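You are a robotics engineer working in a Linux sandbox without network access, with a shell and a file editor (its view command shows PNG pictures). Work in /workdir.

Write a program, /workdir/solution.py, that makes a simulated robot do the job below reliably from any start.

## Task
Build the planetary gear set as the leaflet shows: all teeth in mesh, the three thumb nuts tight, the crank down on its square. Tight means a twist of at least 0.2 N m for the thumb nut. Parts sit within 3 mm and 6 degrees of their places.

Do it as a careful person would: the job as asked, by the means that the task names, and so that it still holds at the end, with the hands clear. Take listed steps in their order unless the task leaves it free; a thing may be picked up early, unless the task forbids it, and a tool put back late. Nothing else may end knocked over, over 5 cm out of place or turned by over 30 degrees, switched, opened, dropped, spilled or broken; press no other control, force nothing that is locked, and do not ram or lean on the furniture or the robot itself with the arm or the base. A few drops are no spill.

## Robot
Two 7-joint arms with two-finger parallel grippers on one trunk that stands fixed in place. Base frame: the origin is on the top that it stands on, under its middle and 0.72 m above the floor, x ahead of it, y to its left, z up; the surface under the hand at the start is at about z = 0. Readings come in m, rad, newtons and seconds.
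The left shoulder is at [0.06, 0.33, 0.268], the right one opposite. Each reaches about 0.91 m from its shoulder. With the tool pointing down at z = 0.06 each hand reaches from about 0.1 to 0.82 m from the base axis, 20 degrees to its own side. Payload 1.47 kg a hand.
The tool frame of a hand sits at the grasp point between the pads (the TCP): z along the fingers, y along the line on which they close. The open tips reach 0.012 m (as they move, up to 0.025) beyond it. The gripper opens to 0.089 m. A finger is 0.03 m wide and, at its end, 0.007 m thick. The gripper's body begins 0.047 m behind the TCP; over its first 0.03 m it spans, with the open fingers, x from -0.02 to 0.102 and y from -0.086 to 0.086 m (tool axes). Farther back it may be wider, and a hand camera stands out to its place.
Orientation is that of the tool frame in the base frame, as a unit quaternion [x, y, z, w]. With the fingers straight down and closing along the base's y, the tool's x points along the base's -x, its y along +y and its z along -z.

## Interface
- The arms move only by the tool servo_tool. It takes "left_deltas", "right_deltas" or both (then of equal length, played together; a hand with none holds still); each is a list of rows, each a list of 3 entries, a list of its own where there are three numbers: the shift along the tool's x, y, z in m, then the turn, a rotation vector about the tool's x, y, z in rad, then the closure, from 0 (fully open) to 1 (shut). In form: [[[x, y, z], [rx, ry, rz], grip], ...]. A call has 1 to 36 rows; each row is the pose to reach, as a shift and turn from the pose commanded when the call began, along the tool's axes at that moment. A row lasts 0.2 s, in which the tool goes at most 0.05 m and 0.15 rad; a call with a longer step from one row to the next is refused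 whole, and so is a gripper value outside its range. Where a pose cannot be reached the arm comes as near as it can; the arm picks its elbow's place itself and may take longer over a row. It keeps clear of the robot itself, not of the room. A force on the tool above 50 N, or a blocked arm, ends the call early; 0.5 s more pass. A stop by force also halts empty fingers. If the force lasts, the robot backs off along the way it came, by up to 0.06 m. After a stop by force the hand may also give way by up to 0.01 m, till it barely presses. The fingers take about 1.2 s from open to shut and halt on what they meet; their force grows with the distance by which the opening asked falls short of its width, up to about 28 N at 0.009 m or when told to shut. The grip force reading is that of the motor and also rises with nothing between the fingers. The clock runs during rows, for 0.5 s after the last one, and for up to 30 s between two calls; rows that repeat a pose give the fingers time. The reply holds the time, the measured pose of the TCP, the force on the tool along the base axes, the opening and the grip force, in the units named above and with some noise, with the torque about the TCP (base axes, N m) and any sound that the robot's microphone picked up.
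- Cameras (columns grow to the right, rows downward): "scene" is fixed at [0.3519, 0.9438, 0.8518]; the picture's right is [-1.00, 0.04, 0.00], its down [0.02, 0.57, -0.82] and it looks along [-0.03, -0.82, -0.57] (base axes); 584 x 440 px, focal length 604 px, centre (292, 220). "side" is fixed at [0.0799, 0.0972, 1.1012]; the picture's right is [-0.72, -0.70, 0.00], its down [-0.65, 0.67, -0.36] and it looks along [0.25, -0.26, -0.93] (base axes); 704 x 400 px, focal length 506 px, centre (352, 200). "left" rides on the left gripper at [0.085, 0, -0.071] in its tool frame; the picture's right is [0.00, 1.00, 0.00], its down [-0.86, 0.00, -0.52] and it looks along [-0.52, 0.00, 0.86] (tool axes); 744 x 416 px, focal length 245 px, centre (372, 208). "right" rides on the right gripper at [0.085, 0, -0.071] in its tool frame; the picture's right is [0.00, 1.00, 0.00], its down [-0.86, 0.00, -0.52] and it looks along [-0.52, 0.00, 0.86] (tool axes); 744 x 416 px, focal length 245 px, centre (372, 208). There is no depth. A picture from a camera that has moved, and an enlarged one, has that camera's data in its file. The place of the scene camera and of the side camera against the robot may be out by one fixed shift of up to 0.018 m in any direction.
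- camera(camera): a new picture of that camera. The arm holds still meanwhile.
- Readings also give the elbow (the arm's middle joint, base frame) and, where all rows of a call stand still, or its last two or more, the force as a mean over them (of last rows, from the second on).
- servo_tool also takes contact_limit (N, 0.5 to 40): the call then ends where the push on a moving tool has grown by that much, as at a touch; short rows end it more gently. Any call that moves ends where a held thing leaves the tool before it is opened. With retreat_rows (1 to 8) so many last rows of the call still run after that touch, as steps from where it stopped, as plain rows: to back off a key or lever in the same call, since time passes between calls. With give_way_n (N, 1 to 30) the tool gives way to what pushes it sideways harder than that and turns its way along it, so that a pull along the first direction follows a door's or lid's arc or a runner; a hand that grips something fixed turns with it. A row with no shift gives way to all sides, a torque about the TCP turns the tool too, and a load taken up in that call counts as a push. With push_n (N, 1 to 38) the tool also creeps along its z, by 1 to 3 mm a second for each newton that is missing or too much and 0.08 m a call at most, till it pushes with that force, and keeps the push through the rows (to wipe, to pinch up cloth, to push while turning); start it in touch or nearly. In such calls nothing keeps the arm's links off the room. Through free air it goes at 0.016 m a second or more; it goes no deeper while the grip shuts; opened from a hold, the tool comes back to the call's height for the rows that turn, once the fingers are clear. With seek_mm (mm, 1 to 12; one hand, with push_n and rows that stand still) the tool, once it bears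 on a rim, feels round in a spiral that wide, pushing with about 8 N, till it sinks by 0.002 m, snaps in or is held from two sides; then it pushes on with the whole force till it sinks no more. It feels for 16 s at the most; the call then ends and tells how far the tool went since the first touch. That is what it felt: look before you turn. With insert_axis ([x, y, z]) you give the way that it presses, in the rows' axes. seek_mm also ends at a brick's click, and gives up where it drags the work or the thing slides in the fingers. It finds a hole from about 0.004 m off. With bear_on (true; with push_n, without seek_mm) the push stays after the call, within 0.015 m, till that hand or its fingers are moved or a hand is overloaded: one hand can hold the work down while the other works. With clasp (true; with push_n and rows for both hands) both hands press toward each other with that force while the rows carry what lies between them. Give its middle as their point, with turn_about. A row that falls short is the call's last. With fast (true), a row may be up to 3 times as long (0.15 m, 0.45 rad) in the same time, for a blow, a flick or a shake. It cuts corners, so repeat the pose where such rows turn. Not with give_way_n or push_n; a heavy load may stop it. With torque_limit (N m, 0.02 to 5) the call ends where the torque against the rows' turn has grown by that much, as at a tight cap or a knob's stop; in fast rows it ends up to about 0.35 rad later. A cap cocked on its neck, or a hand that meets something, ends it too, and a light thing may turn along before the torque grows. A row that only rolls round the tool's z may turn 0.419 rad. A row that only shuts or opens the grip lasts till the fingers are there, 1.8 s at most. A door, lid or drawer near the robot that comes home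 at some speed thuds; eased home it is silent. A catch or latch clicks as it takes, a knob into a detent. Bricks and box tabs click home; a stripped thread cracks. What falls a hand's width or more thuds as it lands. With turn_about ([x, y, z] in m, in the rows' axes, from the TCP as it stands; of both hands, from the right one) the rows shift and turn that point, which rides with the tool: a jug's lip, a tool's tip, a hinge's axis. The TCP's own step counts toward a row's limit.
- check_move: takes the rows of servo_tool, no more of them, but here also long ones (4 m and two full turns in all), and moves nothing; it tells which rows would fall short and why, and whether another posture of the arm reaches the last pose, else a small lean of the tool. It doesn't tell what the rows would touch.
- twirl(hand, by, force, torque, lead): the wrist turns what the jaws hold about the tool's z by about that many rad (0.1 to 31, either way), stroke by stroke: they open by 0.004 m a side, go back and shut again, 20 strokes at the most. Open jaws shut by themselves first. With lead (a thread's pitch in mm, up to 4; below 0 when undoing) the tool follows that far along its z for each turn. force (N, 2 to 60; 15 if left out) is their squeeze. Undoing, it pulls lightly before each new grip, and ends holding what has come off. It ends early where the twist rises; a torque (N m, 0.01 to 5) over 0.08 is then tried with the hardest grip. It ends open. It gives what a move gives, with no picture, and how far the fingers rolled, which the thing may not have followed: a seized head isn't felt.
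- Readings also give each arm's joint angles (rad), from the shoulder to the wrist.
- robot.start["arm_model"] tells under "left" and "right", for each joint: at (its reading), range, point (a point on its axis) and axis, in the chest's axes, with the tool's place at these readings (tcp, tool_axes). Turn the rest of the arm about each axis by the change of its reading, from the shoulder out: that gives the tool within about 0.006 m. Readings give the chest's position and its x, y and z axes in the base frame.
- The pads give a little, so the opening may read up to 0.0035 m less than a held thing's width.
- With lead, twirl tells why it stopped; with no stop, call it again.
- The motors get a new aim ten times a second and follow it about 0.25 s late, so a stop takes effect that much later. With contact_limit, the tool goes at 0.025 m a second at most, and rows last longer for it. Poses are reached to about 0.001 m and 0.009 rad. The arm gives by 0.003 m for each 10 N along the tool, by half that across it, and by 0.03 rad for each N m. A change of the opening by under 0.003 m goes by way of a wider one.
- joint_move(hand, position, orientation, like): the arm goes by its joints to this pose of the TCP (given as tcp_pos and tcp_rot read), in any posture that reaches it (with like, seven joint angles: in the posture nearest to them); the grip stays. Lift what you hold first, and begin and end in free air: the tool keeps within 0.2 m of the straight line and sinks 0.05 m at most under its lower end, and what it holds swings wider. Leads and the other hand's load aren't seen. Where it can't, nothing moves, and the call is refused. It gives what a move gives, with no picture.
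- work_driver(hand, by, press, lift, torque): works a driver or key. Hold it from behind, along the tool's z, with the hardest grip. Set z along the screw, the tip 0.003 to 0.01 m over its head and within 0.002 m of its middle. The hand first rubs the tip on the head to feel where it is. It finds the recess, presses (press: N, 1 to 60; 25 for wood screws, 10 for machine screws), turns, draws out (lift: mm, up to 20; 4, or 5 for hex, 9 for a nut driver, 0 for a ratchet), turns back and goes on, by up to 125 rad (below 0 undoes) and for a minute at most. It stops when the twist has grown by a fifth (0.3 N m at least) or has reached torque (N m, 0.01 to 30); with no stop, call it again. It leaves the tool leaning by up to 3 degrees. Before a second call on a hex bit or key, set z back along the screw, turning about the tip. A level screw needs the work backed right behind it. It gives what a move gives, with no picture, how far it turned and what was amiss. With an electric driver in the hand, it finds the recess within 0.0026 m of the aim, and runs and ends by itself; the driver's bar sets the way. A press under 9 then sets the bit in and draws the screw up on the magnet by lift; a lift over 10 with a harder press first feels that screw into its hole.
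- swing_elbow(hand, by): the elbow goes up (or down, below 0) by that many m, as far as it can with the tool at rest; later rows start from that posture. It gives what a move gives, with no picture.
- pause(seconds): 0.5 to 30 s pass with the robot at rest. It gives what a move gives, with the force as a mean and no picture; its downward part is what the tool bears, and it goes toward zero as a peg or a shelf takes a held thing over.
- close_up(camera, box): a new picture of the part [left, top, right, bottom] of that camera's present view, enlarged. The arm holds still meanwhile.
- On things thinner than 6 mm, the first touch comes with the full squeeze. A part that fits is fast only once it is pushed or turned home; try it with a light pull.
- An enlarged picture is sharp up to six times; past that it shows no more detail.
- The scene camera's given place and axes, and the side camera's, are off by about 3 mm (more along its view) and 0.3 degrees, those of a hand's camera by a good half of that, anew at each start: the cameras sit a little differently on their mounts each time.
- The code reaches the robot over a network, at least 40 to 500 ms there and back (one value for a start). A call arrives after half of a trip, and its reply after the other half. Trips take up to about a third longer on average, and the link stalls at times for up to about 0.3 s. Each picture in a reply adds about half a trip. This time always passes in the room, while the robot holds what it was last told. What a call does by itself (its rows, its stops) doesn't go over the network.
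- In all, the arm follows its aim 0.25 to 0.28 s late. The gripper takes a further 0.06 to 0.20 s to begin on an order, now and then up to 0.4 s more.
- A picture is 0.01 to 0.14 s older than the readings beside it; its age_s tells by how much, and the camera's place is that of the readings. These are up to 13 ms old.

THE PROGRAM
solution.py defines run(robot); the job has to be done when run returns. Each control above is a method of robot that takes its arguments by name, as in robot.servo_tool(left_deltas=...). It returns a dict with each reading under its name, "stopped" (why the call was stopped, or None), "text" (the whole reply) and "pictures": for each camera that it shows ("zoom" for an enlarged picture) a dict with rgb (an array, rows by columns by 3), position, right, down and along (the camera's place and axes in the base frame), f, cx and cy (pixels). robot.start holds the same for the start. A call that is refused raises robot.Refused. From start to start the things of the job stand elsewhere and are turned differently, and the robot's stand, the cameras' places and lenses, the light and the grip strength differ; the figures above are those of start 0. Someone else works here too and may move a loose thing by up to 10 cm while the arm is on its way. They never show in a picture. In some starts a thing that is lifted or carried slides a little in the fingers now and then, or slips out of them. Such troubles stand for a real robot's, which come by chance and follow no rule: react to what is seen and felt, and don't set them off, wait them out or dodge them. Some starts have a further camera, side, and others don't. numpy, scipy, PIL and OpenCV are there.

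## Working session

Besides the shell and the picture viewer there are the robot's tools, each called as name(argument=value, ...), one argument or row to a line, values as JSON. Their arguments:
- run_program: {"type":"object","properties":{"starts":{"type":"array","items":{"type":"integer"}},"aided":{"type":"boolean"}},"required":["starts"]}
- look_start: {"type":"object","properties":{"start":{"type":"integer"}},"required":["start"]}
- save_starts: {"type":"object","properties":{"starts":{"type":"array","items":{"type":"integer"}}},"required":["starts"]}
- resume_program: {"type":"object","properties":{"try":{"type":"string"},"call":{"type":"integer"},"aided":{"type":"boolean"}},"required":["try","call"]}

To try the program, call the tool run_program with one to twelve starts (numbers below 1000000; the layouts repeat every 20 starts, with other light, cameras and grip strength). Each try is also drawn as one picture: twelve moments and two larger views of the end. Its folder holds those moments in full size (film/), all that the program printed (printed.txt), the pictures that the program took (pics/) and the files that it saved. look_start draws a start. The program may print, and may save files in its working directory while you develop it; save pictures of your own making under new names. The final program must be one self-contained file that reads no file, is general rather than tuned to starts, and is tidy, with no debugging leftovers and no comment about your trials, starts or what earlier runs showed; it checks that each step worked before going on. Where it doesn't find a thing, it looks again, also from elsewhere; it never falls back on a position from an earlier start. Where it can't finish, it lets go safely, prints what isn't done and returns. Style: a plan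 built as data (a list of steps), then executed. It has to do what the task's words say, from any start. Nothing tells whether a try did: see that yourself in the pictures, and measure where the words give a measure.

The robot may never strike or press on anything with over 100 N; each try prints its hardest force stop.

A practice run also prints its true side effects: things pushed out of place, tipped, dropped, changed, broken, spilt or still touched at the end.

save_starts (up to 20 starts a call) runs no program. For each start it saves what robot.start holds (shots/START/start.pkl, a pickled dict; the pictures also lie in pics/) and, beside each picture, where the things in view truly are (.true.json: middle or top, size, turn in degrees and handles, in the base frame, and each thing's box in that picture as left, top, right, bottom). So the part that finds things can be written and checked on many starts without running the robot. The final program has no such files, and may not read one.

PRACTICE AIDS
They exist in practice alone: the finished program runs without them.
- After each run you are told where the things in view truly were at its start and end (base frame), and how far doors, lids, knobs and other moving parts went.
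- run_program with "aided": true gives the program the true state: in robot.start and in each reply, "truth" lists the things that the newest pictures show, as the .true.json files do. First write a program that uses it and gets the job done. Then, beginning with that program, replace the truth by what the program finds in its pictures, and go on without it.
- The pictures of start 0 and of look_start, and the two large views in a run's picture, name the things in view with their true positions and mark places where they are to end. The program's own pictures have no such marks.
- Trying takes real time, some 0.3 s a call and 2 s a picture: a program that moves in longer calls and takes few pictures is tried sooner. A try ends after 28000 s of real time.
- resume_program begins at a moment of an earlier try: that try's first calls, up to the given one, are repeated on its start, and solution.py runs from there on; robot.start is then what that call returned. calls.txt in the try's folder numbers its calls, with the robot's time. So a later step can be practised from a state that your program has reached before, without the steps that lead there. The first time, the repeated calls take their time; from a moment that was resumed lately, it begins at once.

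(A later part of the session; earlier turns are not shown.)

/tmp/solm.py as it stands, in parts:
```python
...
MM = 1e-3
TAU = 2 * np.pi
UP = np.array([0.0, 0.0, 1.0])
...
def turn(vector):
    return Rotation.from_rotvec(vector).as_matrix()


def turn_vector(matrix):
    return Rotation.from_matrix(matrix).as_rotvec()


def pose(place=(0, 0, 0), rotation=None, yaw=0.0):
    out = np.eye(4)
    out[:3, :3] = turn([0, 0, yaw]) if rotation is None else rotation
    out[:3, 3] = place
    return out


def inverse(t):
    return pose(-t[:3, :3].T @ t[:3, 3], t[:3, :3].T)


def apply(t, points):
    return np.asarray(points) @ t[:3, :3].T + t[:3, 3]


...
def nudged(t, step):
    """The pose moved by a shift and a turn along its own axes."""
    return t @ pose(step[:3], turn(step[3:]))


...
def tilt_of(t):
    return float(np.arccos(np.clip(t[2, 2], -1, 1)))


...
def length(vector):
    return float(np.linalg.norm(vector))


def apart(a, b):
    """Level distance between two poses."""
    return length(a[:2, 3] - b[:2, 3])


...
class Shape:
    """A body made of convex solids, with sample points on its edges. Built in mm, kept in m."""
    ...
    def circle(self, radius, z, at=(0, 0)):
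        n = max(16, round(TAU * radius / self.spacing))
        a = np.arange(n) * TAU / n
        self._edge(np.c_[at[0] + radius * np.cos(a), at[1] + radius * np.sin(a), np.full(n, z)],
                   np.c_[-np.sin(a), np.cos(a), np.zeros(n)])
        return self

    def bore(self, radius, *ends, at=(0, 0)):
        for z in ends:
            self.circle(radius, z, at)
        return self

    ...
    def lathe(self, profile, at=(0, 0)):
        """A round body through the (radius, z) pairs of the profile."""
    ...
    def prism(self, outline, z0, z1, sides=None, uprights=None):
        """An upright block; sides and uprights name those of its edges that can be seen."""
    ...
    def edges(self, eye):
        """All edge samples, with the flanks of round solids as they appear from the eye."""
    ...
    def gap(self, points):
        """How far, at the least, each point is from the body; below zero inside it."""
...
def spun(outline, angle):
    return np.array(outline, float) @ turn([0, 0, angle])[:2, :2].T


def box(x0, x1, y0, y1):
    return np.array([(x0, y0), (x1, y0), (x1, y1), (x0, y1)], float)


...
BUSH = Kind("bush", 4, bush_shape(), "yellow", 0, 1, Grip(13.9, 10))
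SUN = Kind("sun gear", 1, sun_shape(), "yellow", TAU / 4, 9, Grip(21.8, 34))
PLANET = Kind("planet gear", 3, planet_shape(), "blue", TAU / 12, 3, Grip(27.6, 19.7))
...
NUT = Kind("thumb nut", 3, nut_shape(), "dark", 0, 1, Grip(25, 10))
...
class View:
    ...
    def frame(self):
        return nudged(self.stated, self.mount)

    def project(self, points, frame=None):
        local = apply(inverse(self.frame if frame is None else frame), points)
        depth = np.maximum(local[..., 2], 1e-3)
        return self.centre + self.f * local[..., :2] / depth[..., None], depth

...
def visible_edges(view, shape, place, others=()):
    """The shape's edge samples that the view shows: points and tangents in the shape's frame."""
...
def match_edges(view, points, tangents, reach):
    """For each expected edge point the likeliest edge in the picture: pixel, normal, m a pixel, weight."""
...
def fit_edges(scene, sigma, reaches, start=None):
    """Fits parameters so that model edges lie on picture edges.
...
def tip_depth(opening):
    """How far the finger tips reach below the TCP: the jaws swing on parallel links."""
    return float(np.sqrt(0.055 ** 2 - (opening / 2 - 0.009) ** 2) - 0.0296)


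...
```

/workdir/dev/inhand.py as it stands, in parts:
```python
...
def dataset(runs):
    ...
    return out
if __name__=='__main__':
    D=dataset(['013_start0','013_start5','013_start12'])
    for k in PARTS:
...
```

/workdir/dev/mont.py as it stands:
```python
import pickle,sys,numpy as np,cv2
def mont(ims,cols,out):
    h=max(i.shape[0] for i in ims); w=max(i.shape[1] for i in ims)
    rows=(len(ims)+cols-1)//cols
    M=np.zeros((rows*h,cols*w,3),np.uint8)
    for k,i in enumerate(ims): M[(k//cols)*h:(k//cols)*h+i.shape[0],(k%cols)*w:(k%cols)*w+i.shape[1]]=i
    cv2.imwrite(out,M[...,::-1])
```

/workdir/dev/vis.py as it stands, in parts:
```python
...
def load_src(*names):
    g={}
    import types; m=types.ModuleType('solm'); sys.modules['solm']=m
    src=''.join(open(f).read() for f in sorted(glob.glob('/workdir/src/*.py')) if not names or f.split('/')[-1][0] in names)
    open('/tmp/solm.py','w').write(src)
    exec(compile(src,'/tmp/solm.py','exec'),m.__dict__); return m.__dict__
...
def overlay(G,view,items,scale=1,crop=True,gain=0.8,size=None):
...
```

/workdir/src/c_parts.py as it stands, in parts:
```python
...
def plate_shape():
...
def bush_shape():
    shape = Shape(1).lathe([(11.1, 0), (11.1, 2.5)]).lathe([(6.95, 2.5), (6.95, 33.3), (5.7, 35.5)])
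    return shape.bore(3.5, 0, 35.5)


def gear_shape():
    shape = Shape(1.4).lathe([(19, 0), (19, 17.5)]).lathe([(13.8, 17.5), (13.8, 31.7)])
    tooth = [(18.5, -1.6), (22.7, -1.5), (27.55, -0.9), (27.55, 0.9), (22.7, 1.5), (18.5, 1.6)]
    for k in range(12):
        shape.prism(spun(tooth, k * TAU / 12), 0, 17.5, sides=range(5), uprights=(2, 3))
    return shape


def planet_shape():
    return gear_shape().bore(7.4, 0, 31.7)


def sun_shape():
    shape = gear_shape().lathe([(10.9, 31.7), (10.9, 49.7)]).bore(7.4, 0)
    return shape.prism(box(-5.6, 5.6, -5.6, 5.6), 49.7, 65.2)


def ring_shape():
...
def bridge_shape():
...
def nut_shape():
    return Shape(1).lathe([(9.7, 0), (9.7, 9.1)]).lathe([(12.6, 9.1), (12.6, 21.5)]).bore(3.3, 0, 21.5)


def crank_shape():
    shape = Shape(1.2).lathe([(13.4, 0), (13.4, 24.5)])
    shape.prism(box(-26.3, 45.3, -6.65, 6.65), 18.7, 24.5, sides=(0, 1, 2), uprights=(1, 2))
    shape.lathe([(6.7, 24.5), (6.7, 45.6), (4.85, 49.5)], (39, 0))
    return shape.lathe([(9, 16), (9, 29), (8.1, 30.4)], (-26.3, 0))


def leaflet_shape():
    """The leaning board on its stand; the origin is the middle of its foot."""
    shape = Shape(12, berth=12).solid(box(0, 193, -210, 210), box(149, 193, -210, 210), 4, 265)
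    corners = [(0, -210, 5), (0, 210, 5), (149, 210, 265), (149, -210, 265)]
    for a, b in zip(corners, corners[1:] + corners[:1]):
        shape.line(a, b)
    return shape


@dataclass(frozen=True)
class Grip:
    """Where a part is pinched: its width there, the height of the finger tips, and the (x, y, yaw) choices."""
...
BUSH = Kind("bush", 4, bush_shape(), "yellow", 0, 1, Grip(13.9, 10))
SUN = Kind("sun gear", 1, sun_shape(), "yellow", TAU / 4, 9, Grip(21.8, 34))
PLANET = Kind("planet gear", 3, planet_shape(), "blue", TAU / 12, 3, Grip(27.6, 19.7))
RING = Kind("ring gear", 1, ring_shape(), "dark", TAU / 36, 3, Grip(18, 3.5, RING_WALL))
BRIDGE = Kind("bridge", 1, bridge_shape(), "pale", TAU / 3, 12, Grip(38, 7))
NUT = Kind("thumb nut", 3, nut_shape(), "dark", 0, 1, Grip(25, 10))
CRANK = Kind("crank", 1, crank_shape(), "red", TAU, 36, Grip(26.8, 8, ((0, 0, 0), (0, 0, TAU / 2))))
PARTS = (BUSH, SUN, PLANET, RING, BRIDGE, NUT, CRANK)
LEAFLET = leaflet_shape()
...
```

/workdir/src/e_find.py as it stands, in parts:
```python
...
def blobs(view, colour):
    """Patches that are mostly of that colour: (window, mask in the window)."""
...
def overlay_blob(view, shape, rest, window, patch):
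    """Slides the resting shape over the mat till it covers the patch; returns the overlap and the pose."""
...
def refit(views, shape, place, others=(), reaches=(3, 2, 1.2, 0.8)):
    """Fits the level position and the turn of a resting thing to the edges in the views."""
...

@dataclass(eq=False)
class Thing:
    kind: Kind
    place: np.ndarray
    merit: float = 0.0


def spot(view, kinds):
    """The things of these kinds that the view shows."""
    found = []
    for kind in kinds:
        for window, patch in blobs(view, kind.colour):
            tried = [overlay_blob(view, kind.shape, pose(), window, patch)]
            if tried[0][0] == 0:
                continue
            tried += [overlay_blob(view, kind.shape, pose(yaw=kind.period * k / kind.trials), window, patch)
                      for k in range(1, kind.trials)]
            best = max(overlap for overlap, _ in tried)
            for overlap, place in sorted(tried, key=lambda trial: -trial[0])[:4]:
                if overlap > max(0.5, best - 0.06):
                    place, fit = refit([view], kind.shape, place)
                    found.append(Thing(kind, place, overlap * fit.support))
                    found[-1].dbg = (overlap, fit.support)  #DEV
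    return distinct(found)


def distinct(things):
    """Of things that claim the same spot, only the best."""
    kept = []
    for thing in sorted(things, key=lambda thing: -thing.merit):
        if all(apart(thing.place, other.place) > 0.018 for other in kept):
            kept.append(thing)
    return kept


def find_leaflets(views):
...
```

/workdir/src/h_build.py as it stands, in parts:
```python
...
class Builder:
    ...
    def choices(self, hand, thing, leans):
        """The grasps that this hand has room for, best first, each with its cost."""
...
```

View /tmp/m.png

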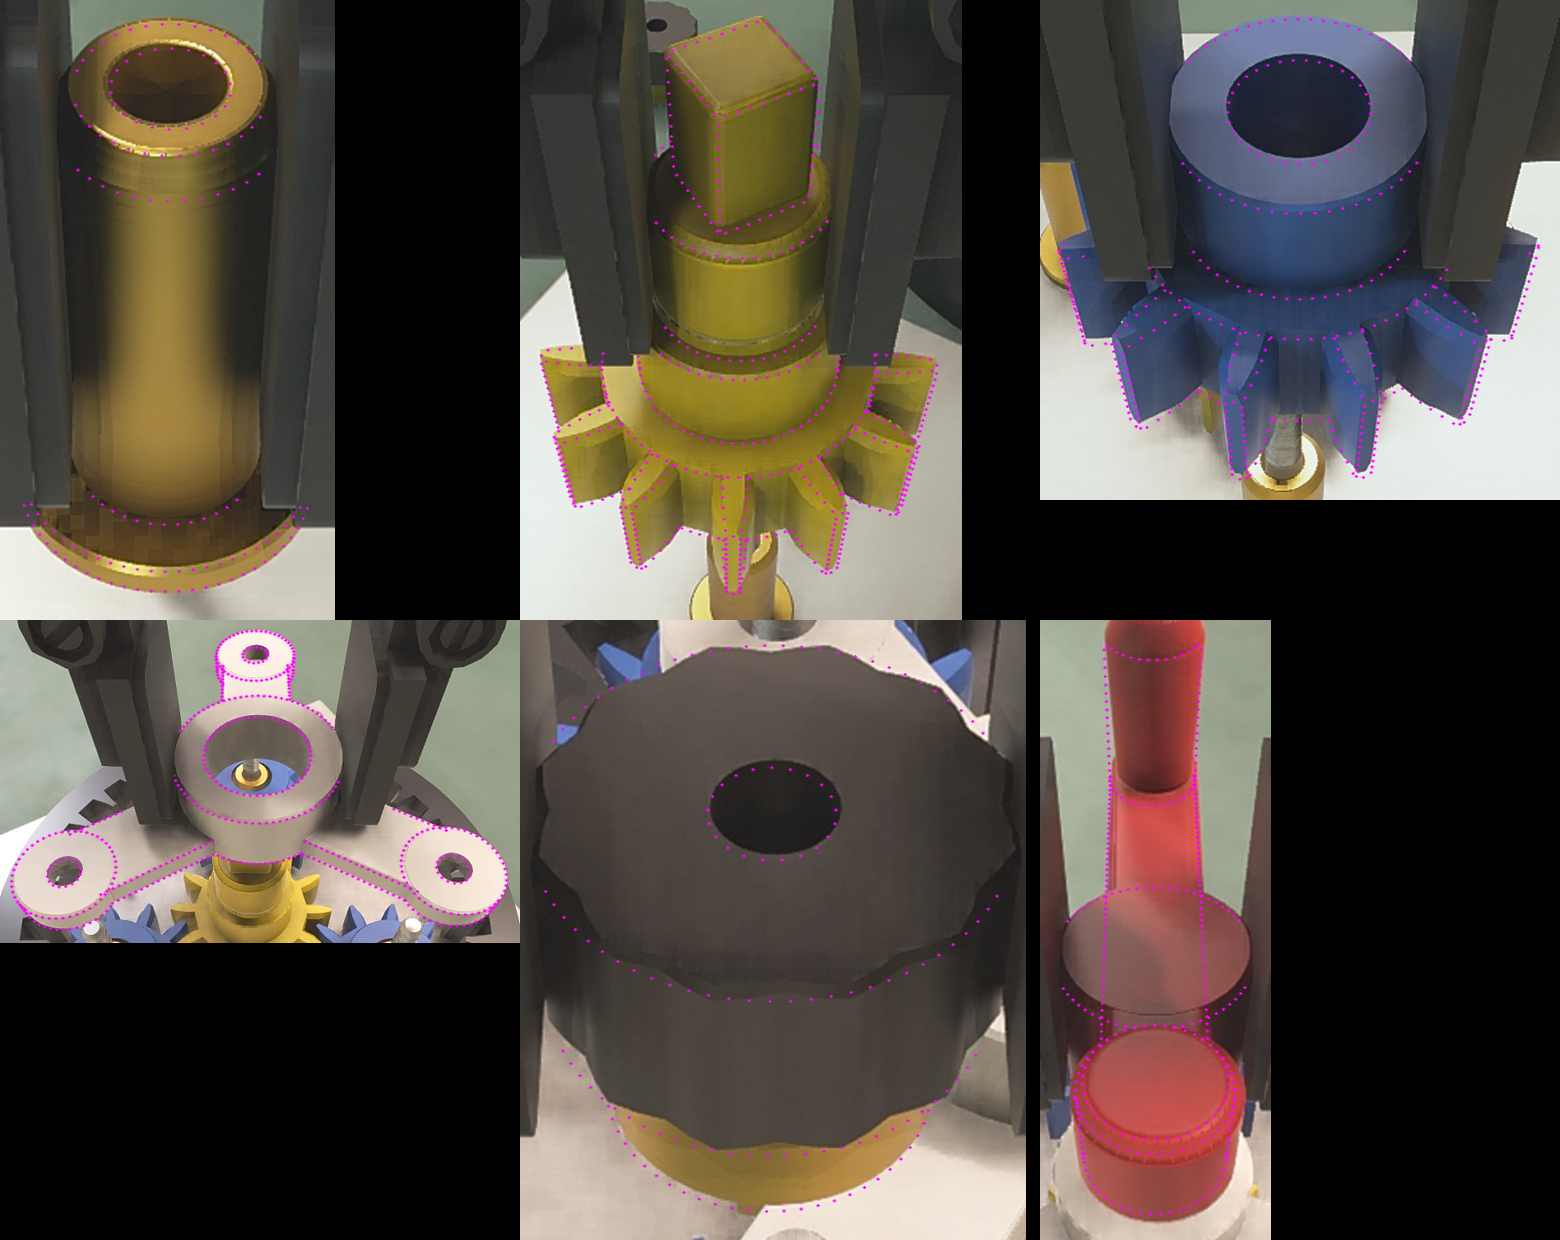

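```bash
cd /workdir; cat > dev/geo2.py <<'E'
from inhand import *
from scipy.spatial import cKDTree
def gear(d):
    s=Shape(1.4).lathe([(d['root'],d['z0']),(d['root'],d['hh'])]).lathe([(d['rh'],d['hh']),(d['rh'],d['zh'])])
    tooth=[(d['root']-0.5,-d['w0']),(d['rm'],-d['wm']),(d['tip'],-d['wt']),(d['tip'],d['wt']),(d['rm'],d['wm']),(d['root']-0.5,d['w0'])]
    for k in range(12): s.prism(spun(tooth,k*TAU/12),d['z0'],d['h'],sides=range(5),uprights=(2,3))
    return s
gd=dict(root=19,w0=1.6,rm=22.7,wm=1.9,tip=27.55,wt=.9,z0=0.5,h=17.5,hh=17.8,rh=13.8,zh=31.8)
B={}
B['bush']=(dict(rf=11.1,z0=0,hf=2.5,r=6.95,zc=33.5,rt=5.7,h=35.8,rb=3.5),lambda d:Shape(1.0).lathe([(d['rf'],d['z0']),(d['rf'],d['hf'])]).lathe([(d['r'],d['hf']),(d['r'],d['zc']),(d['rt'],d['h'])]).circle(d['rb'],d['h']))
B['planet gear']=(dict(gd,rb=7.4),lambda d:gear(d).circle(d['rb'],d['zh']))
B['sun gear']=(dict(gd,rs=10.9,zs=49.7,sq=5.6,top=65.2),lambda d:gear(d).lathe([(d['rs'],d['zh']),(d['rs'],d['zs'])]).prism(box(-d['sq'],d['sq'],-d['sq'],d['sq']),d['zs'],d['top']))
B['thumb nut']=(dict(rc=9.7,z0=0,zc=9.1,r=12.6,h=21.8,rb=3.3),lambda d:Shape(1.0).lathe([(d['rc'],d['z0']),(d['rc'],d['zc'])]).lathe([(d['r'],d['zc']),(d['r'],d['h'])]).circle(d['rb'],d['h']))
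def crank(d):
    s=Shape(1.2).lathe([(d['rh'],0),(d['rh'],d['h'])])
    s.prism(box(11,d['end'],-d['w'],d['w']),d['z0'],d['z1'],sides=(0,1,2),uprights=(1,2)).prism(box(-19,-11,-d['w'],d['w']),d['z0'],d['z1'],sides=(0,2),uprights=())
    s.lathe([(d['rk'],d['z1']),(d['rk'],d['zk']),(d['rkt'],d['top'])],np.array([d['xk'],0]))
    return s.lathe([(d['rw'],d['zw0']),(d['rw'],d['zw1']),(d['rw2'],d['zw2'])],np.array([d['xw'],0]))
B['crank']=(dict(rh=13.4,h=24.8,w=6.8,z0=18.5,z1=24.4,end=45.3,xk=39,rk=6.7,zk=45.6,rkt=4.85,top=49.8,xw=-26.3,rw=9.8,zw0=16,zw1=28.8,rw2=8.4,zw2=30.5),crank)
def dimfit(name,items,d,reaches=(1.5,1,.7,.5,.5,.4,.4)):
    keys=list(d); mk=B[name][1]
    for reach in reaches:
        N=len(keys)+3*len(items); H=np.zeros((N,N)); g=np.zeros(N); rep=[]
        s=mk(d); dsh={n:mk({**d,n:d[n]+1e-4}) for n in keys}
        for i,it in enumerate(items):
            P=it['P']; v=it['view']; eye=apply(inverse(P),v.frame[:3,3]); ap,at=s.edges(eye)
            vp,vt=visible_edges(v,s,P)
            idx=cKDTree(np.c_[ap,at*1e-3]).query(np.c_[vp,vt*1e-3])[1]
            px,nr,gr,w=match_edges(v,apply(P,vp),vt@P[:3,:3].T,reach*MM)
            f=lambda pts,P_:((v.project(apply(P_,pts))[0]-px)*nr).sum(1)*gr/MM
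            r=f(vp,P); J=np.zeros((len(r),N))
            for j,n in enumerate(keys):
                p2=dsh[n].edges(eye)[0]
                if len(p2)==len(ap): J[:,j]=(f(p2[idx],P)-r)/1e-4
            o=len(keys)+3*i
            for j,dd in enumerate(([1e-6,0,0],[0,1e-6,0],[0,0,1e-6/0.03])): J[:,o+j]=(f(vp,P@pose([dd[0],dd[1],0],yaw=dd[2]))-r)/1e-3
            ns=np.maximum(.22*reach,.4*gr/MM); W=w/(1+(r/ns)**2)**1.5/ns**2*(reach*.22)**2
            H+=J.T@(J*W[:,None]); g+=J.T@(W*r); rep.append(round(float(np.mean((abs(r)<np.maximum(.4,.9*gr/MM))*np.minimum(1,3*w))),2))
        st=-1.3*np.linalg.solve(H+np.eye(N)*0.3,g)
        for j,n in enumerate(keys): d[n]+=st[j]
        for i,it in enumerate(items): o=len(keys)+3*i; it['P']=it['P']@pose([st[o]*MM,st[o+1]*MM,0],yaw=st[o+2]*MM/0.03)
    print(name,rep); print({n:round(float(x),2) for n,x in d.items()})
    print(' dx in hand',np.array([(inverse(it['now'])@it['P'])[0,3]-(inverse(it['now'])@it['P0'])[0,3] for it in items if 'now' in it])*1000)
    return mk(d)
if __name__=='__main__':
    D=dataset(['013_start0','013_start5','013_start12']); ims=[]
    for name in sys.argv[1:] or B:
        ds=[d for d in D if d['kind'].name==name]
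        items=[dict(view=d['close'],P=d['P']) for d in ds]+[dict(view=d['view'],P=d['now']@d['held'],P0=d['now']@d['held'],now=d['now']) for d in ds]
        s=dimfit(name,items,dict(B[name][0]))
        if name=='crank': ims=[overlay(G,it['view'],[(s,it['P'])],size=(260,640)) for it in items]
    mont(ims,6,'/tmp/m.png')
E
./py dev/geo2.py
```

```text
bush [0.97, 0.98, 0.98, 0.96, 0.98, 0.96, 0.95, 0.92, 0.99, 0.99, 0.96, 0.97, 0.86, 0.85, 0.88, 0.82, 0.87, 0.92, 0.88, 0.88, 0.92, 0.91, 0.9, 0.89]
{'rf': 10.99, 'z0': -0.28, 'hf': 3.04, 'r': 6.91, 'zc': 33.8, 'rt': 5.71, 'h': 35.84, 'rb': 3.52}
 dx in hand [-0.28 -0.1  -0.22  0.05 -0.02  0.84 -0.16 -0.39  0.29  1.1  -0.12 -0.34]
planet gear [0.86, 0.89, 0.84, 0.83, 0.89, 0.91, 0.8, 0.87, 0.87, 0.78, 0.8, 0.83, 0.85, 0.8, 0.83, 0.89, 0.85, 0.82]
{'root': 18.78, 'w0': 1.54, 'rm': 22.33, 'wm': 1.44, 'tip': 27.43, 'wt': 0.95, 'z0': -0.13, 'h': 17.7, 'hh': 17.58, 'rh': 13.5, 'zh': 31.68, 'rb': 7.39}
 dx in hand [-0.19 -0.16 -0.11  0.84  0.41  0.49 -0.59  0.42  1.65]
sun gear [0.88, 0.83, 0.85, 0.79, 0.77, 0.79]
{'root': 18.92, 'w0': 1.62, 'rm': 22.53, 'wm': 1.55, 'tip': 27.43, 'wt': 0.92, 'z0': -0.62, 'h': 17.36, 'hh': 17.4, 'rh': 13.84, 'zh': 31.9, 'rs': 10.97, 'zs': 49.17, 'sq': 5.67, 'top': 64.98}
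 dx in hand [0.37 0.75 0.51]
thumb nut [0.79, 0.75, 0.74, 0.7, 0.66, 0.79, 0.76, 0.72, 0.72, 0.76, 0.87, 0.79, 0.81, 0.84, 0.78, 0.83, 0.86, 0.8]
{'rc': 9.77, 'z0': -0.05, 'zc': 8.64, 'r': 12.36, 'h': 21.41, 'rb': 3.34}
 dx in hand [ 0.05  0.52 -0.36  0.59 -0.3  -0.61  0.73  0.53  0.3 ]
crank [0.92, 0.86, 0.84, 0.81, 0.81, 0.39]
{'rh': 13.53, 'h': 23.92, 'w': 6.82, 'z0': 17.28, 'z1': 24.45, 'end': 45.47, 'xk': 38.99, 'rk': 6.77, 'zk': 45.18, 'rkt': 5.01, 'top': 48.97, 'xw': -27.1, 'rw': 10.0, 'zw0': 15.37, 'zw1': 27.69, 'rw2': 8.38, 'zw2': 29.83}
 dx in hand [0.76 1.1  1.01]
```

View /tmp/m.png

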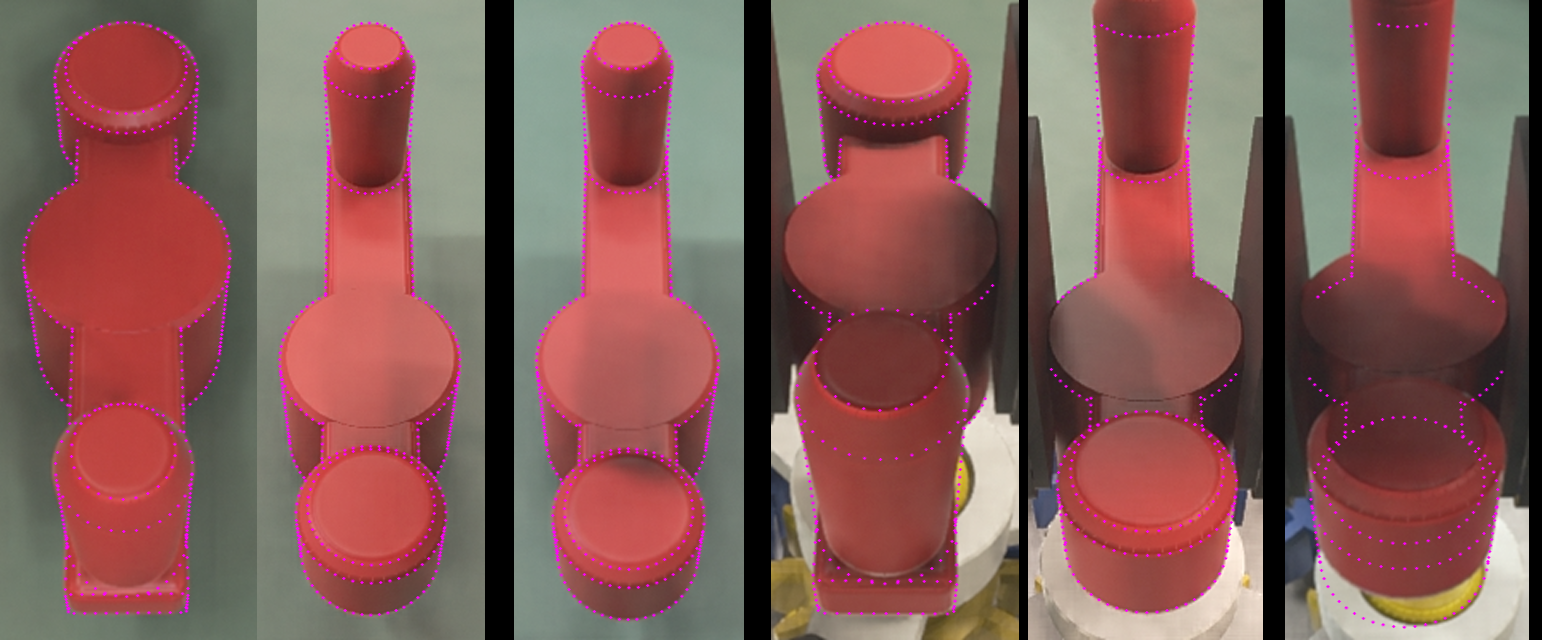

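```bash
cd /workdir; python3 - <<'E'
import re
p='src/c_parts.py'; s=open(p).read()
s=s.replace("lathe([(11.1, 0), (11.1, 2.5)]).lathe([(6.95, 2.5), (6.95, 33.3), (5.7, 35.5)])\n    return shape.bore(3.5, 0, 35.5)","lathe([(11, 0), (11, 3)]).lathe([(6.9, 3), (6.9, 33.8), (5.7, 35.8)])\n    return shape.bore(3.5, 0, 35.8)")
s=s.replace("lathe([(19, 0), (19, 17.5)]).lathe([(13.8, 17.5), (13.8, 31.7)])","lathe([(18.8, 0), (18.8, 17.6)]).lathe([(13.6, 17.6), (13.6, 31.7)])")
s=s.replace("[(18.5, -1.6), (22.7, -1.5), (27.55, -0.9), (27.55, 0.9), (22.7, 1.5), (18.5, 1.6)]","[(18.3, -1.55), (22.4, -1.5), (27.4, -0.95), (27.4, 0.95), (22.4, 1.5), (18.3, 1.55)]").replace("TAU / 12), 0, 17.5,","TAU / 12), 0, 17.6,")
s=s.replace("lathe([(10.9, 31.7), (10.9, 49.7)])","lathe([(10.95, 31.7), (10.95, 49.4)])").replace("box(-5.6, 5.6, -5.6, 5.6), 49.7, 65.2","box(-5.65, 5.65, -5.65, 5.65), 49.4, 65.1")
s=s.replace("lathe([(9.7, 0), (9.7, 9.1)]).lathe([(12.6, 9.1), (12.6, 21.5)]).bore(3.3, 0, 21.5)","lathe([(9.75, 0), (9.75, 8.7)]).lathe([(12.4, 8.7), (12.4, 21.4)]).bore(3.35, 0, 21.4)")
a=s.index("def crank_shape"); b=s.index("def leaflet_shape")
s=s[:a]+'''def crank_shape():
    shape = Shape(1.2).lathe([(13.5, 0), (13.5, 24.1)])
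    shape.prism(box(11, 45.5, -6.8, 6.8), 17.3, 24.4, sides=(0, 1, 2), uprights=(1, 2))
    shape.prism(box(-19, -11, -6.8, 6.8), 17.3, 24.4, sides=(0, 2), uprights=())
    shape.lathe([(6.8, 24.4), (6.8, 45.2), (5, 49)], (39, 0))
    return shape.lathe([(10, 15.4), (10, 27.7), (8.4, 29.8)], (-27.1, 0))


'''+s[b:]
open(p,'w').write(s)
E
cat > dev/t_inhand.py <<'E'
from inhand import *
D=dataset(['013_start0','013_start5','013_start12'])
def meas(d,sig,ang,start=None,reaches=(3, 2, 1.2, 0.8, 0.5, 0.4)):
    pivot=pose(UP*(0.007-tip_depth(d['op'])),turn([0,ang,0])); v=d['view']
    held=lambda x:nudged(pivot,x)@inverse(pivot)@d['held']
    fit=fit_edges(lambda x:[(v,v.frame,d['kind'].shape,d['now']@held(x),())],sig,reaches,start)
    H=held(fit.values); return np.r_[(H[:3,3]-d['held'][:3,3])*1000,np.degrees(turn_vector(H[:3,:3]@d['held'][:3,:3].T)),fit.support]
for k in PARTS:
    R=[(meas(d,[3*MM,.7*MM,3*MM,.03,.12,.06],0),meas(d,[.25*MM,.7*MM,3*MM,.02,.015,.06],0.72)) for d in D if d['kind'] is k]
    R=np.array(R); print(k.name)
    for j in (0,1): print('  ',R[:,j].mean(0).round(2),R[:,j].std(0).round(2))
    if k is CRANK: print(R)
d=D[-1]
for z in (-4,0,4):
  for x in (-4,0,4): print(x,z,meas(d,[5*MM,.7*MM,5*MM,.03,.2,.06],0,[x*MM,0,z*MM,0,0,0],(4,3,2,1.2,.8,.5,.4)))
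E
./py dev/t_inhand.py
```

```text
bush
   [-0.25  0.07  0.36  0.01 -0.13 -0.01  0.88] [0.36 0.18 0.3  0.18 0.09 0.04 0.03]
   [-0.04  0.05  0.06  0.    0.11 -0.    0.88] [0.25 0.16 0.24 0.16 0.14 0.14 0.03]
sun gear
   [ 0.37  0.18 -0.26  0.01  0.41 -0.04  0.78] [0.04 0.13 0.2  0.05 0.06 0.12 0.02]
   [ 0.33  0.17  0.1   0.   -0.01 -0.03  0.77] [0.04 0.15 0.16 0.06 0.09 0.17 0.01]
planet gear
   [ 0.25  0.1  -0.19  0.    0.41  0.    0.83] [0.59 0.1  0.33 0.07 0.11 0.17 0.04]
   [0.22 0.1  0.05 0.   0.09 0.01 0.82] [0.54 0.1  0.36 0.06 0.31 0.17 0.04]
ring gear
   [ 0.14 -0.01 -0.   -0.09  0.    0.32  0.71] [0.21 0.44 0.09 0.08 0.04 0.21 0.01]
   [ 0.14 -0.02  0.   -0.1   0.    0.32  0.71] [0.22 0.44 0.09 0.1  0.04 0.2  0.01]
bridge
   [ 0.29  0.07 -0.1  -0.05 -0.07  0.02  0.8 ] [0.36 0.24 0.14 0.   0.05 0.07 0.03]
   [ 0.21  0.07  0.01 -0.06 -0.03  0.02  0.8 ] [0.28 0.23 0.19 0.02 0.1  0.07 0.03]
thumb nut
   [ 0.28  0.08 -0.37 -0.07  0.75  0.02  0.86] [0.5  0.19 0.33 0.2  0.15 0.03 0.04]
   [ 0.03  0.08  0.08 -0.07  0.22 -0.06  0.82] [0.3  0.18 0.25 0.23 0.29 0.2  0.02]
crank
   [ 1.14  0.15  0.2   0.23 -0.24 -0.11  0.67] [0.19 0.3  0.55 0.36 0.39 0.09 0.19]
   [ 0.58  0.01  0.58 -0.1   0.08 -0.16  0.65] [0.24 0.27 0.29 0.06 0.22 0.11 0.19]
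[[[ 1.34  0.18 -0.42 -0.2  -0.2  -0.08  0.81]
  [ 0.36  0.23  0.29 -0.01  0.12 -0.22  0.79]]

 [[ 0.88 -0.24  0.1   0.19  0.21 -0.02  0.79]
  [ 0.46 -0.38  0.46 -0.12  0.32 -0.    0.79]]

 [[ 1.2   0.51  0.92  0.69 -0.73 -0.23  0.4 ]
  [ 0.92  0.17  0.98 -0.16 -0.2  -0.26  0.38]]]
-4 -4 [-5.73 -0.02 -2.42 -0.08  2.07 -0.4   0.32]
0 -4 [-0.09  0.97 -0.52  1.24 -2.42 -0.6   0.38]
4 -4 [ 0.82  0.52  1.78  0.75  0.74 -0.23  0.45]
-4 0 [-5.97  0.02  1.32 -0.05 -0.07  0.05  0.38]
0 0 [ 1.11  0.24  3.27  0.2   0.21 -0.34  0.53]
4 0 [-1.41  0.38  4.38  0.57  5.64 -0.12  0.74]
-4 4 [ 3.88  0.26 -0.43  0.19 -7.21 -0.3   0.41]
0 4 [ 3.48  0.01  1.67 -0.25  0.4   0.01  0.57]
4 4 [-1.41  0.37  4.37  0.55  5.64 -0.12  0.74]
```

```bash
cd /workdir; for s in 0 5 12; do grep -E "^STEP|^   down|^stopped|^fingers rolled|built thumb" runs/013_start$s/log.txt | awk '/STEP thumb/{p=1} /STEP crank/{p=0} p' | cut -c1-130 | grep -v STEP; echo; done | head -64
cat > /tmp/rests.py <<'E'
from vis import *
G=load_src('a','b','c'); globals().update({k:v for k,v in G.items() if not k.startswith('__')})
from scipy.spatial import ConvexHull
rng=np.random.default_rng(0)
for k in (BUSH,NUT,PLANET,SUN,CRANK):
    V=k.shape.vertices; p=rng.uniform(V.min(0),V.max(0),(60000,3)); p=p[k.shape.gap(p)<0]
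    rb={'bush':3.5,'thumb nut':3.3,'planet gear':7.4}.get(k.name,0)*MM; p=p[np.hypot(p[:,0],p[:,1])>rb]; c=p.mean(0)
    H=ConvexHull(V); E=H.equations; d=-(E[:,:3]@c+E[:,3]); foot=c+E[:,:3]*d[:,None]
    ok=(foot@E[:,:3].T+E[:,3]).max(1)<(2e-4 if k is not CRANK else 2e-5)
    print(k.name,c*1000,sorted({(round(np.degrees(np.arccos(-n[2]))),round(np.degrees(np.arctan2(n[1],n[0]))) if k is CRANK else 0,round(x*1000)) for n,x in zip(E[ok,:3],d[ok])}))
E
./py /tmp/rests.py
```

```text
   down [-0.41 -0.07  5.18] [-0.1, 0.3, 1.0] [0.03, 0.02, 0.02] 25.6
fingers rolled: 18.5
fingers rolled: 15.708
fingers rolled: 3.613
stopped: the twist at the wrist rose to the torque asked for [ 0.17  0.12 -2.22]
     built thumb nut [48.05 -0.2  52.    0.    0.   72.13] [ 0.05 -0.2   0.05] 0.611 164
   down [-0.04 -0.8   5.27] [0.0, -0.8, 1.1] [-0.01, 0.03, -0.07] 26.1
fingers rolled: 19.199
fingers rolled: 15.708
fingers rolled: 3.194
stopped: the twist at the wrist rose to the torque asked for [-0.58 -0.3  -0.21]
     built thumb nut [ -24.32   41.33   52.      0.      0.   -114.2 ] [-0.32 -0.24  0.05] 0.597 164
   down [-0.63 -0.22  5.24] [-0.7, -0.6, -0.1] [0.0, -0.04, -0.01] 25.3
fingers rolled: 19.199
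fingers rolled: 15.708
fingers rolled: 2.321
stopped: the twist at the wrist rose to the torque asked for [-0.12 -0.25 -1.26]
     built thumb nut [ -24.03  -41.78   52.      0.      0.   -167.16] [-0.03 -0.21  0.07] 0.602 164

   down [-0.39 -0.36  5.95] [0.4, 1.1, 0.6] [0.01, -0.04, 0.0] 26.0
fingers rolled: 18.5
fingers rolled: 15.708
fingers rolled: 3.613
stopped: the twist at the wrist rose to the torque asked for [0.93 0.87 0.43]
     built thumb nut [47.7   0.19 52.    0.    0.   -2.86] [-0.3   0.19  0.16] 0.695 164
   down [-0.37 -0.55  4.84] [0.3, 0.2, -0.9] [0.02, -0.01, -0.01] 26.0
fingers rolled: 19.199
fingers rolled: 15.708
fingers rolled: 2.426
stopped: the twist at the wrist rose to the torque asked for [-1.65  1.92 -3.17]
     built thumb nut [ -24.25   41.97   52.      0.      0.   -104.4 ] [-0.25  0.41  0.07] 0.564 163
   down [-0.78 -0.03  4.97] [0.0, 0.0, 0.8] [0.0, 0.0, 0.01] 25.7
fingers rolled: 18.675
fingers rolled: 15.708
fingers rolled: 3.194
stopped: the twist at the wrist rose to the torque asked for [ 1.44  1.05 -2.82]
     built thumb nut [-24.72 -41.81  52.     0.     0.   -59.94] [-0.72 -0.24  0.02] 0.582 163

   down [-0.3  -0.29  5.4 ] [0.4, -0.3, 1.1] [-0.03, 0.06, -0.03] 26.0
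fingers rolled: 18.5
fingers rolled: 15.708
fingers rolled: 3.613
stopped: the twist at the wrist rose to the torque asked for [-0.23 -0.03 -1.3 ]
     built thumb nut [47.82 -0.13 52.    0.    0.   86.19] [-0.18 -0.13  0.06] 0.644 164
   down [ 0.09 -1.03  4.89] [-0.6, 0.4, 1.3] [-0.02, -0.02, -0.03] 25.9
fingers rolled: 19.199
fingers rolled: 15.882
fingers rolled: 2.321
stopped: the twist at the wrist rose to the torque asked for [-1.83 -0.33 -1.58]
     built thumb nut [ -24.09   41.76   52.      0.      0.   -117.33] [-0.09  0.19  0.07] 0.527 164
   down [-0.16  0.27  5.22] [-0.4, -2.6, -1.6] [0.03, 0.01, 0.04] 25.8
fingers rolled: 19.199
fingers rolled: 15.708
fingers rolled: 2.339
stopped: the twist at the wrist rose to the torque asked for [-0.21 -0.01 -1.88]
     built thumb nut [ -24.3   -41.47   52.      0.      0.   -176.77] [-0.3   0.1   0.04] 0.651 164

bush [ 0.    0.03 15.24] [(0, 0, 15), (98, 0, 9), (180, 0, 21)]
thumb nut [ 0.02 -0.02 12.04] [(0, 0, 12), (73, 0, 13), (90, 0, 12), (180, 0, 9)]
planet gear [ 0.01  0.01 12.12] [(0, 0, 12), (90, 0, 27), (133, 0, 23), (134, 0, 23), (135, 0, 23), (180, 0, 20)]
sun gear [-0.09 -0.1  19.66] [(0, 0, 20), (112, 0, 24), (113, 0, 24), (113, 0, 25), (115, 0, 24), (180, 0, 45)]
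crank [ 3.78 -0.02 18.42] [(0, 0, 18), (28, -17, 21), (28, -6, 21), (28, 0, 21), (28, 6, 21), (28, 17, 21), (34, -39, 21), (34, 39, 21), (40, -51, 21), (40, 51, 21), (90, -81, 13), (90, 81, 13), (161, -141, 21), (161, 141, 21), (163, -152, 21), (163, 152, 21), (164, -174, 21), (164, -163, 21), (164, 163, 21), (164, 174, 21)]
```

```bash
cd /workdir; python3 - <<'E'
p='src/c_parts.py'; s=open(p).read()
a=s.index("@dataclass(frozen=True)\nclass Grip"); b=s.index("PARTS = (")
s=s[:a]+'''def all_round(x=0.0):
    return tuple((x, 0, TAU * k / 24) for k in range(24))


@dataclass(frozen=True)
class Grip:
    """Where a part is pinched: its width there, the height of the finger tips, and the (x, y, yaw) choices."""
    width: float
    tips: float
    choices: tuple = all_round()


@dataclass(frozen=True)
class Kind:
    """A sort of part. It looks the same again after a turn by its period (0: after any turn).

    It is fitted by its first grip. Falls are the (tilt, side) in degrees at which it can lie when not upright.
    """
    name: str
    count: int
    shape: Shape
    colour: str
    period: float
    trials: int
    grips: tuple = ()
    falls: tuple = ()

    def rests(self, fallen):
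        """For each way to lie on the mat, its poses under a number of turns."""
        for tilt, side in np.radians([(0, 0), *(self.falls if fallen else ())]):
            rotation = turn([0, tilt, 0]) @ turn(-UP * side)
            rest = pose(-UP * (self.shape.vertices @ rotation[2]).min(), rotation)
            period, trials = (TAU, 24) if np.sin(tilt) > 0.01 else (self.period, self.trials)
            yield [pose(yaw=period * k / trials) @ rest for k in range(trials)]


WALL = Grip(18, 3.5, tuple((*spun((78.2, 0), gap), gap + side)
                           for gap in np.arange(0.5, 36, 2) * TAU / 36 for side in (-TAU / 4, TAU / 4)))
TEETH = Grip(54.5, 3)
PLATE = Kind("plate", 1, plate_shape(), "pale", TAU, 24)
BUSH = Kind("bush", 4, bush_shape(), "yellow", 0, 1, (Grip(13.9, 10),), ((98, 0), (180, 0)))
SUN = Kind("sun gear", 1, sun_shape(), "yellow", TAU / 4, 9, (Grip(21.8, 34), TEETH), ((113, 15), (113, 45), (113, 75)))
PLANET = Kind("planet gear", 3, planet_shape(), "blue", TAU / 12, 3, (Grip(27.6, 19.7), TEETH), ((90, 15), (134, 15), (180, 0)))
RING = Kind("ring gear", 1, ring_shape(), "dark", TAU / 36, 3, (WALL,))
BRIDGE = Kind("bridge", 1, bridge_shape(), "pale", TAU / 3, 12, (Grip(38, 7),))
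NUT = Kind("thumb nut", 3, nut_shape(), "dark", 0, 1, (Grip(25, 10),), ((73, 0), (90, 0), (180, 0)))
CRANK = Kind("crank", 1, crank_shape(), "red", TAU, 36, (Grip(26.8, 8, ((0, 0, 0), (0, 0, TAU / 2))), Grip(13.6, 28, all_round(39))),
             ((28, 0), (40, 51), (40, -51), (90, 81), (90, -81), (163, 180)))
'''+s[b:]
a=s.index("def crank_shape"); b=s.index("def leaflet_shape")
s=s[:a]+'''def crank_shape():
    shape = Shape(1.2).lathe([(13.5, 0), (13.5, 24.9)])
    shape.prism(box(11, 45.5, -6.8, 6.8), 18.1, 25.1, sides=(0, 1, 2), uprights=(1, 2))
    shape.prism(box(-19, -11, -6.8, 6.8), 18.1, 25.1, sides=(0, 2), uprights=())
    shape.lathe([(6.8, 25.1), (6.8, 46), (5, 49.8)], (39, 0))
    return shape.lathe([(10, 16.2), (10, 28.5), (8.4, 30.6)], (-27.1, 0))


'''+s[b:]
open(p,'w').write(s)

p='src/e_find.py'; s=open(p).read()
a=s.index("@dataclass(eq=False)\nclass Thing"); b=s.index("def distinct")
s=s[:a]+'''@dataclass(eq=False)
class Thing:
    kind: Kind
    place: np.ndarray
    merit: float = 0.0

    @property
    def middle(self):
        return apply(self.place, self.kind.shape.middle)

    @property
    def corners(self):
        return apply(self.place, self.kind.shape.vertices)

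    def near(self, other, reach=0.018):
        return length((self.middle - other.middle)[:2]) < reach


def spot(view, kinds, fallen=False):
    """The things of these kinds that the view shows; with fallen, also those that lie over."""
    found = []
    for kind in kinds:
        for window, patch in blobs(view, kind.colour):
            for rests in kind.rests(fallen):
                if not any(overlay_blob(view, kind.shape, rest, window, patch)[0] for rest in rests[:12:6]):
                    continue
                tried = sorted((overlay_blob(view, kind.shape, rest, window, patch) for rest in rests), key=lambda trial: -trial[0])
                for overlap, place in tried[:4]:
                    if overlap > max(0.5, tried[0][0] - 0.06):
                        place, fit = refit([view], kind.shape, place)
                        found.append(Thing(kind, place, overlap * fit.support * (1 if tilt_of(place) < 0.1 else 0.93)))
    return distinct(found)


'''+s[b:]
s=s.replace("if all(apart(thing.place, other.place) > 0.018 for other in kept):","if not any(thing.near(other) for other in kept):")
open(p,'w').write(s)
E
grep -n "def refit" -A10 src/e_find.py
```

```text
78:def refit(views, shape, place, others=(), reaches=(3, 2, 1.2, 0.8)):
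79-    """Fits the level position and the turn of a resting thing to the edges in the views."""
80-    def moved(values):
81-        return pose(place[:3, 3] + [*values[:2], 0], turn(UP * values[2]) @ place[:3, :3])
82-
83-    fit = fit_edges(lambda values: [(view, view.frame, shape, moved(values), others) for view in views],
84-                    [5 * MM, 5 * MM, 0.15], reaches)
85-    return moved(fit.values), fit
86-
87-
88-@dataclass(eq=False)
```

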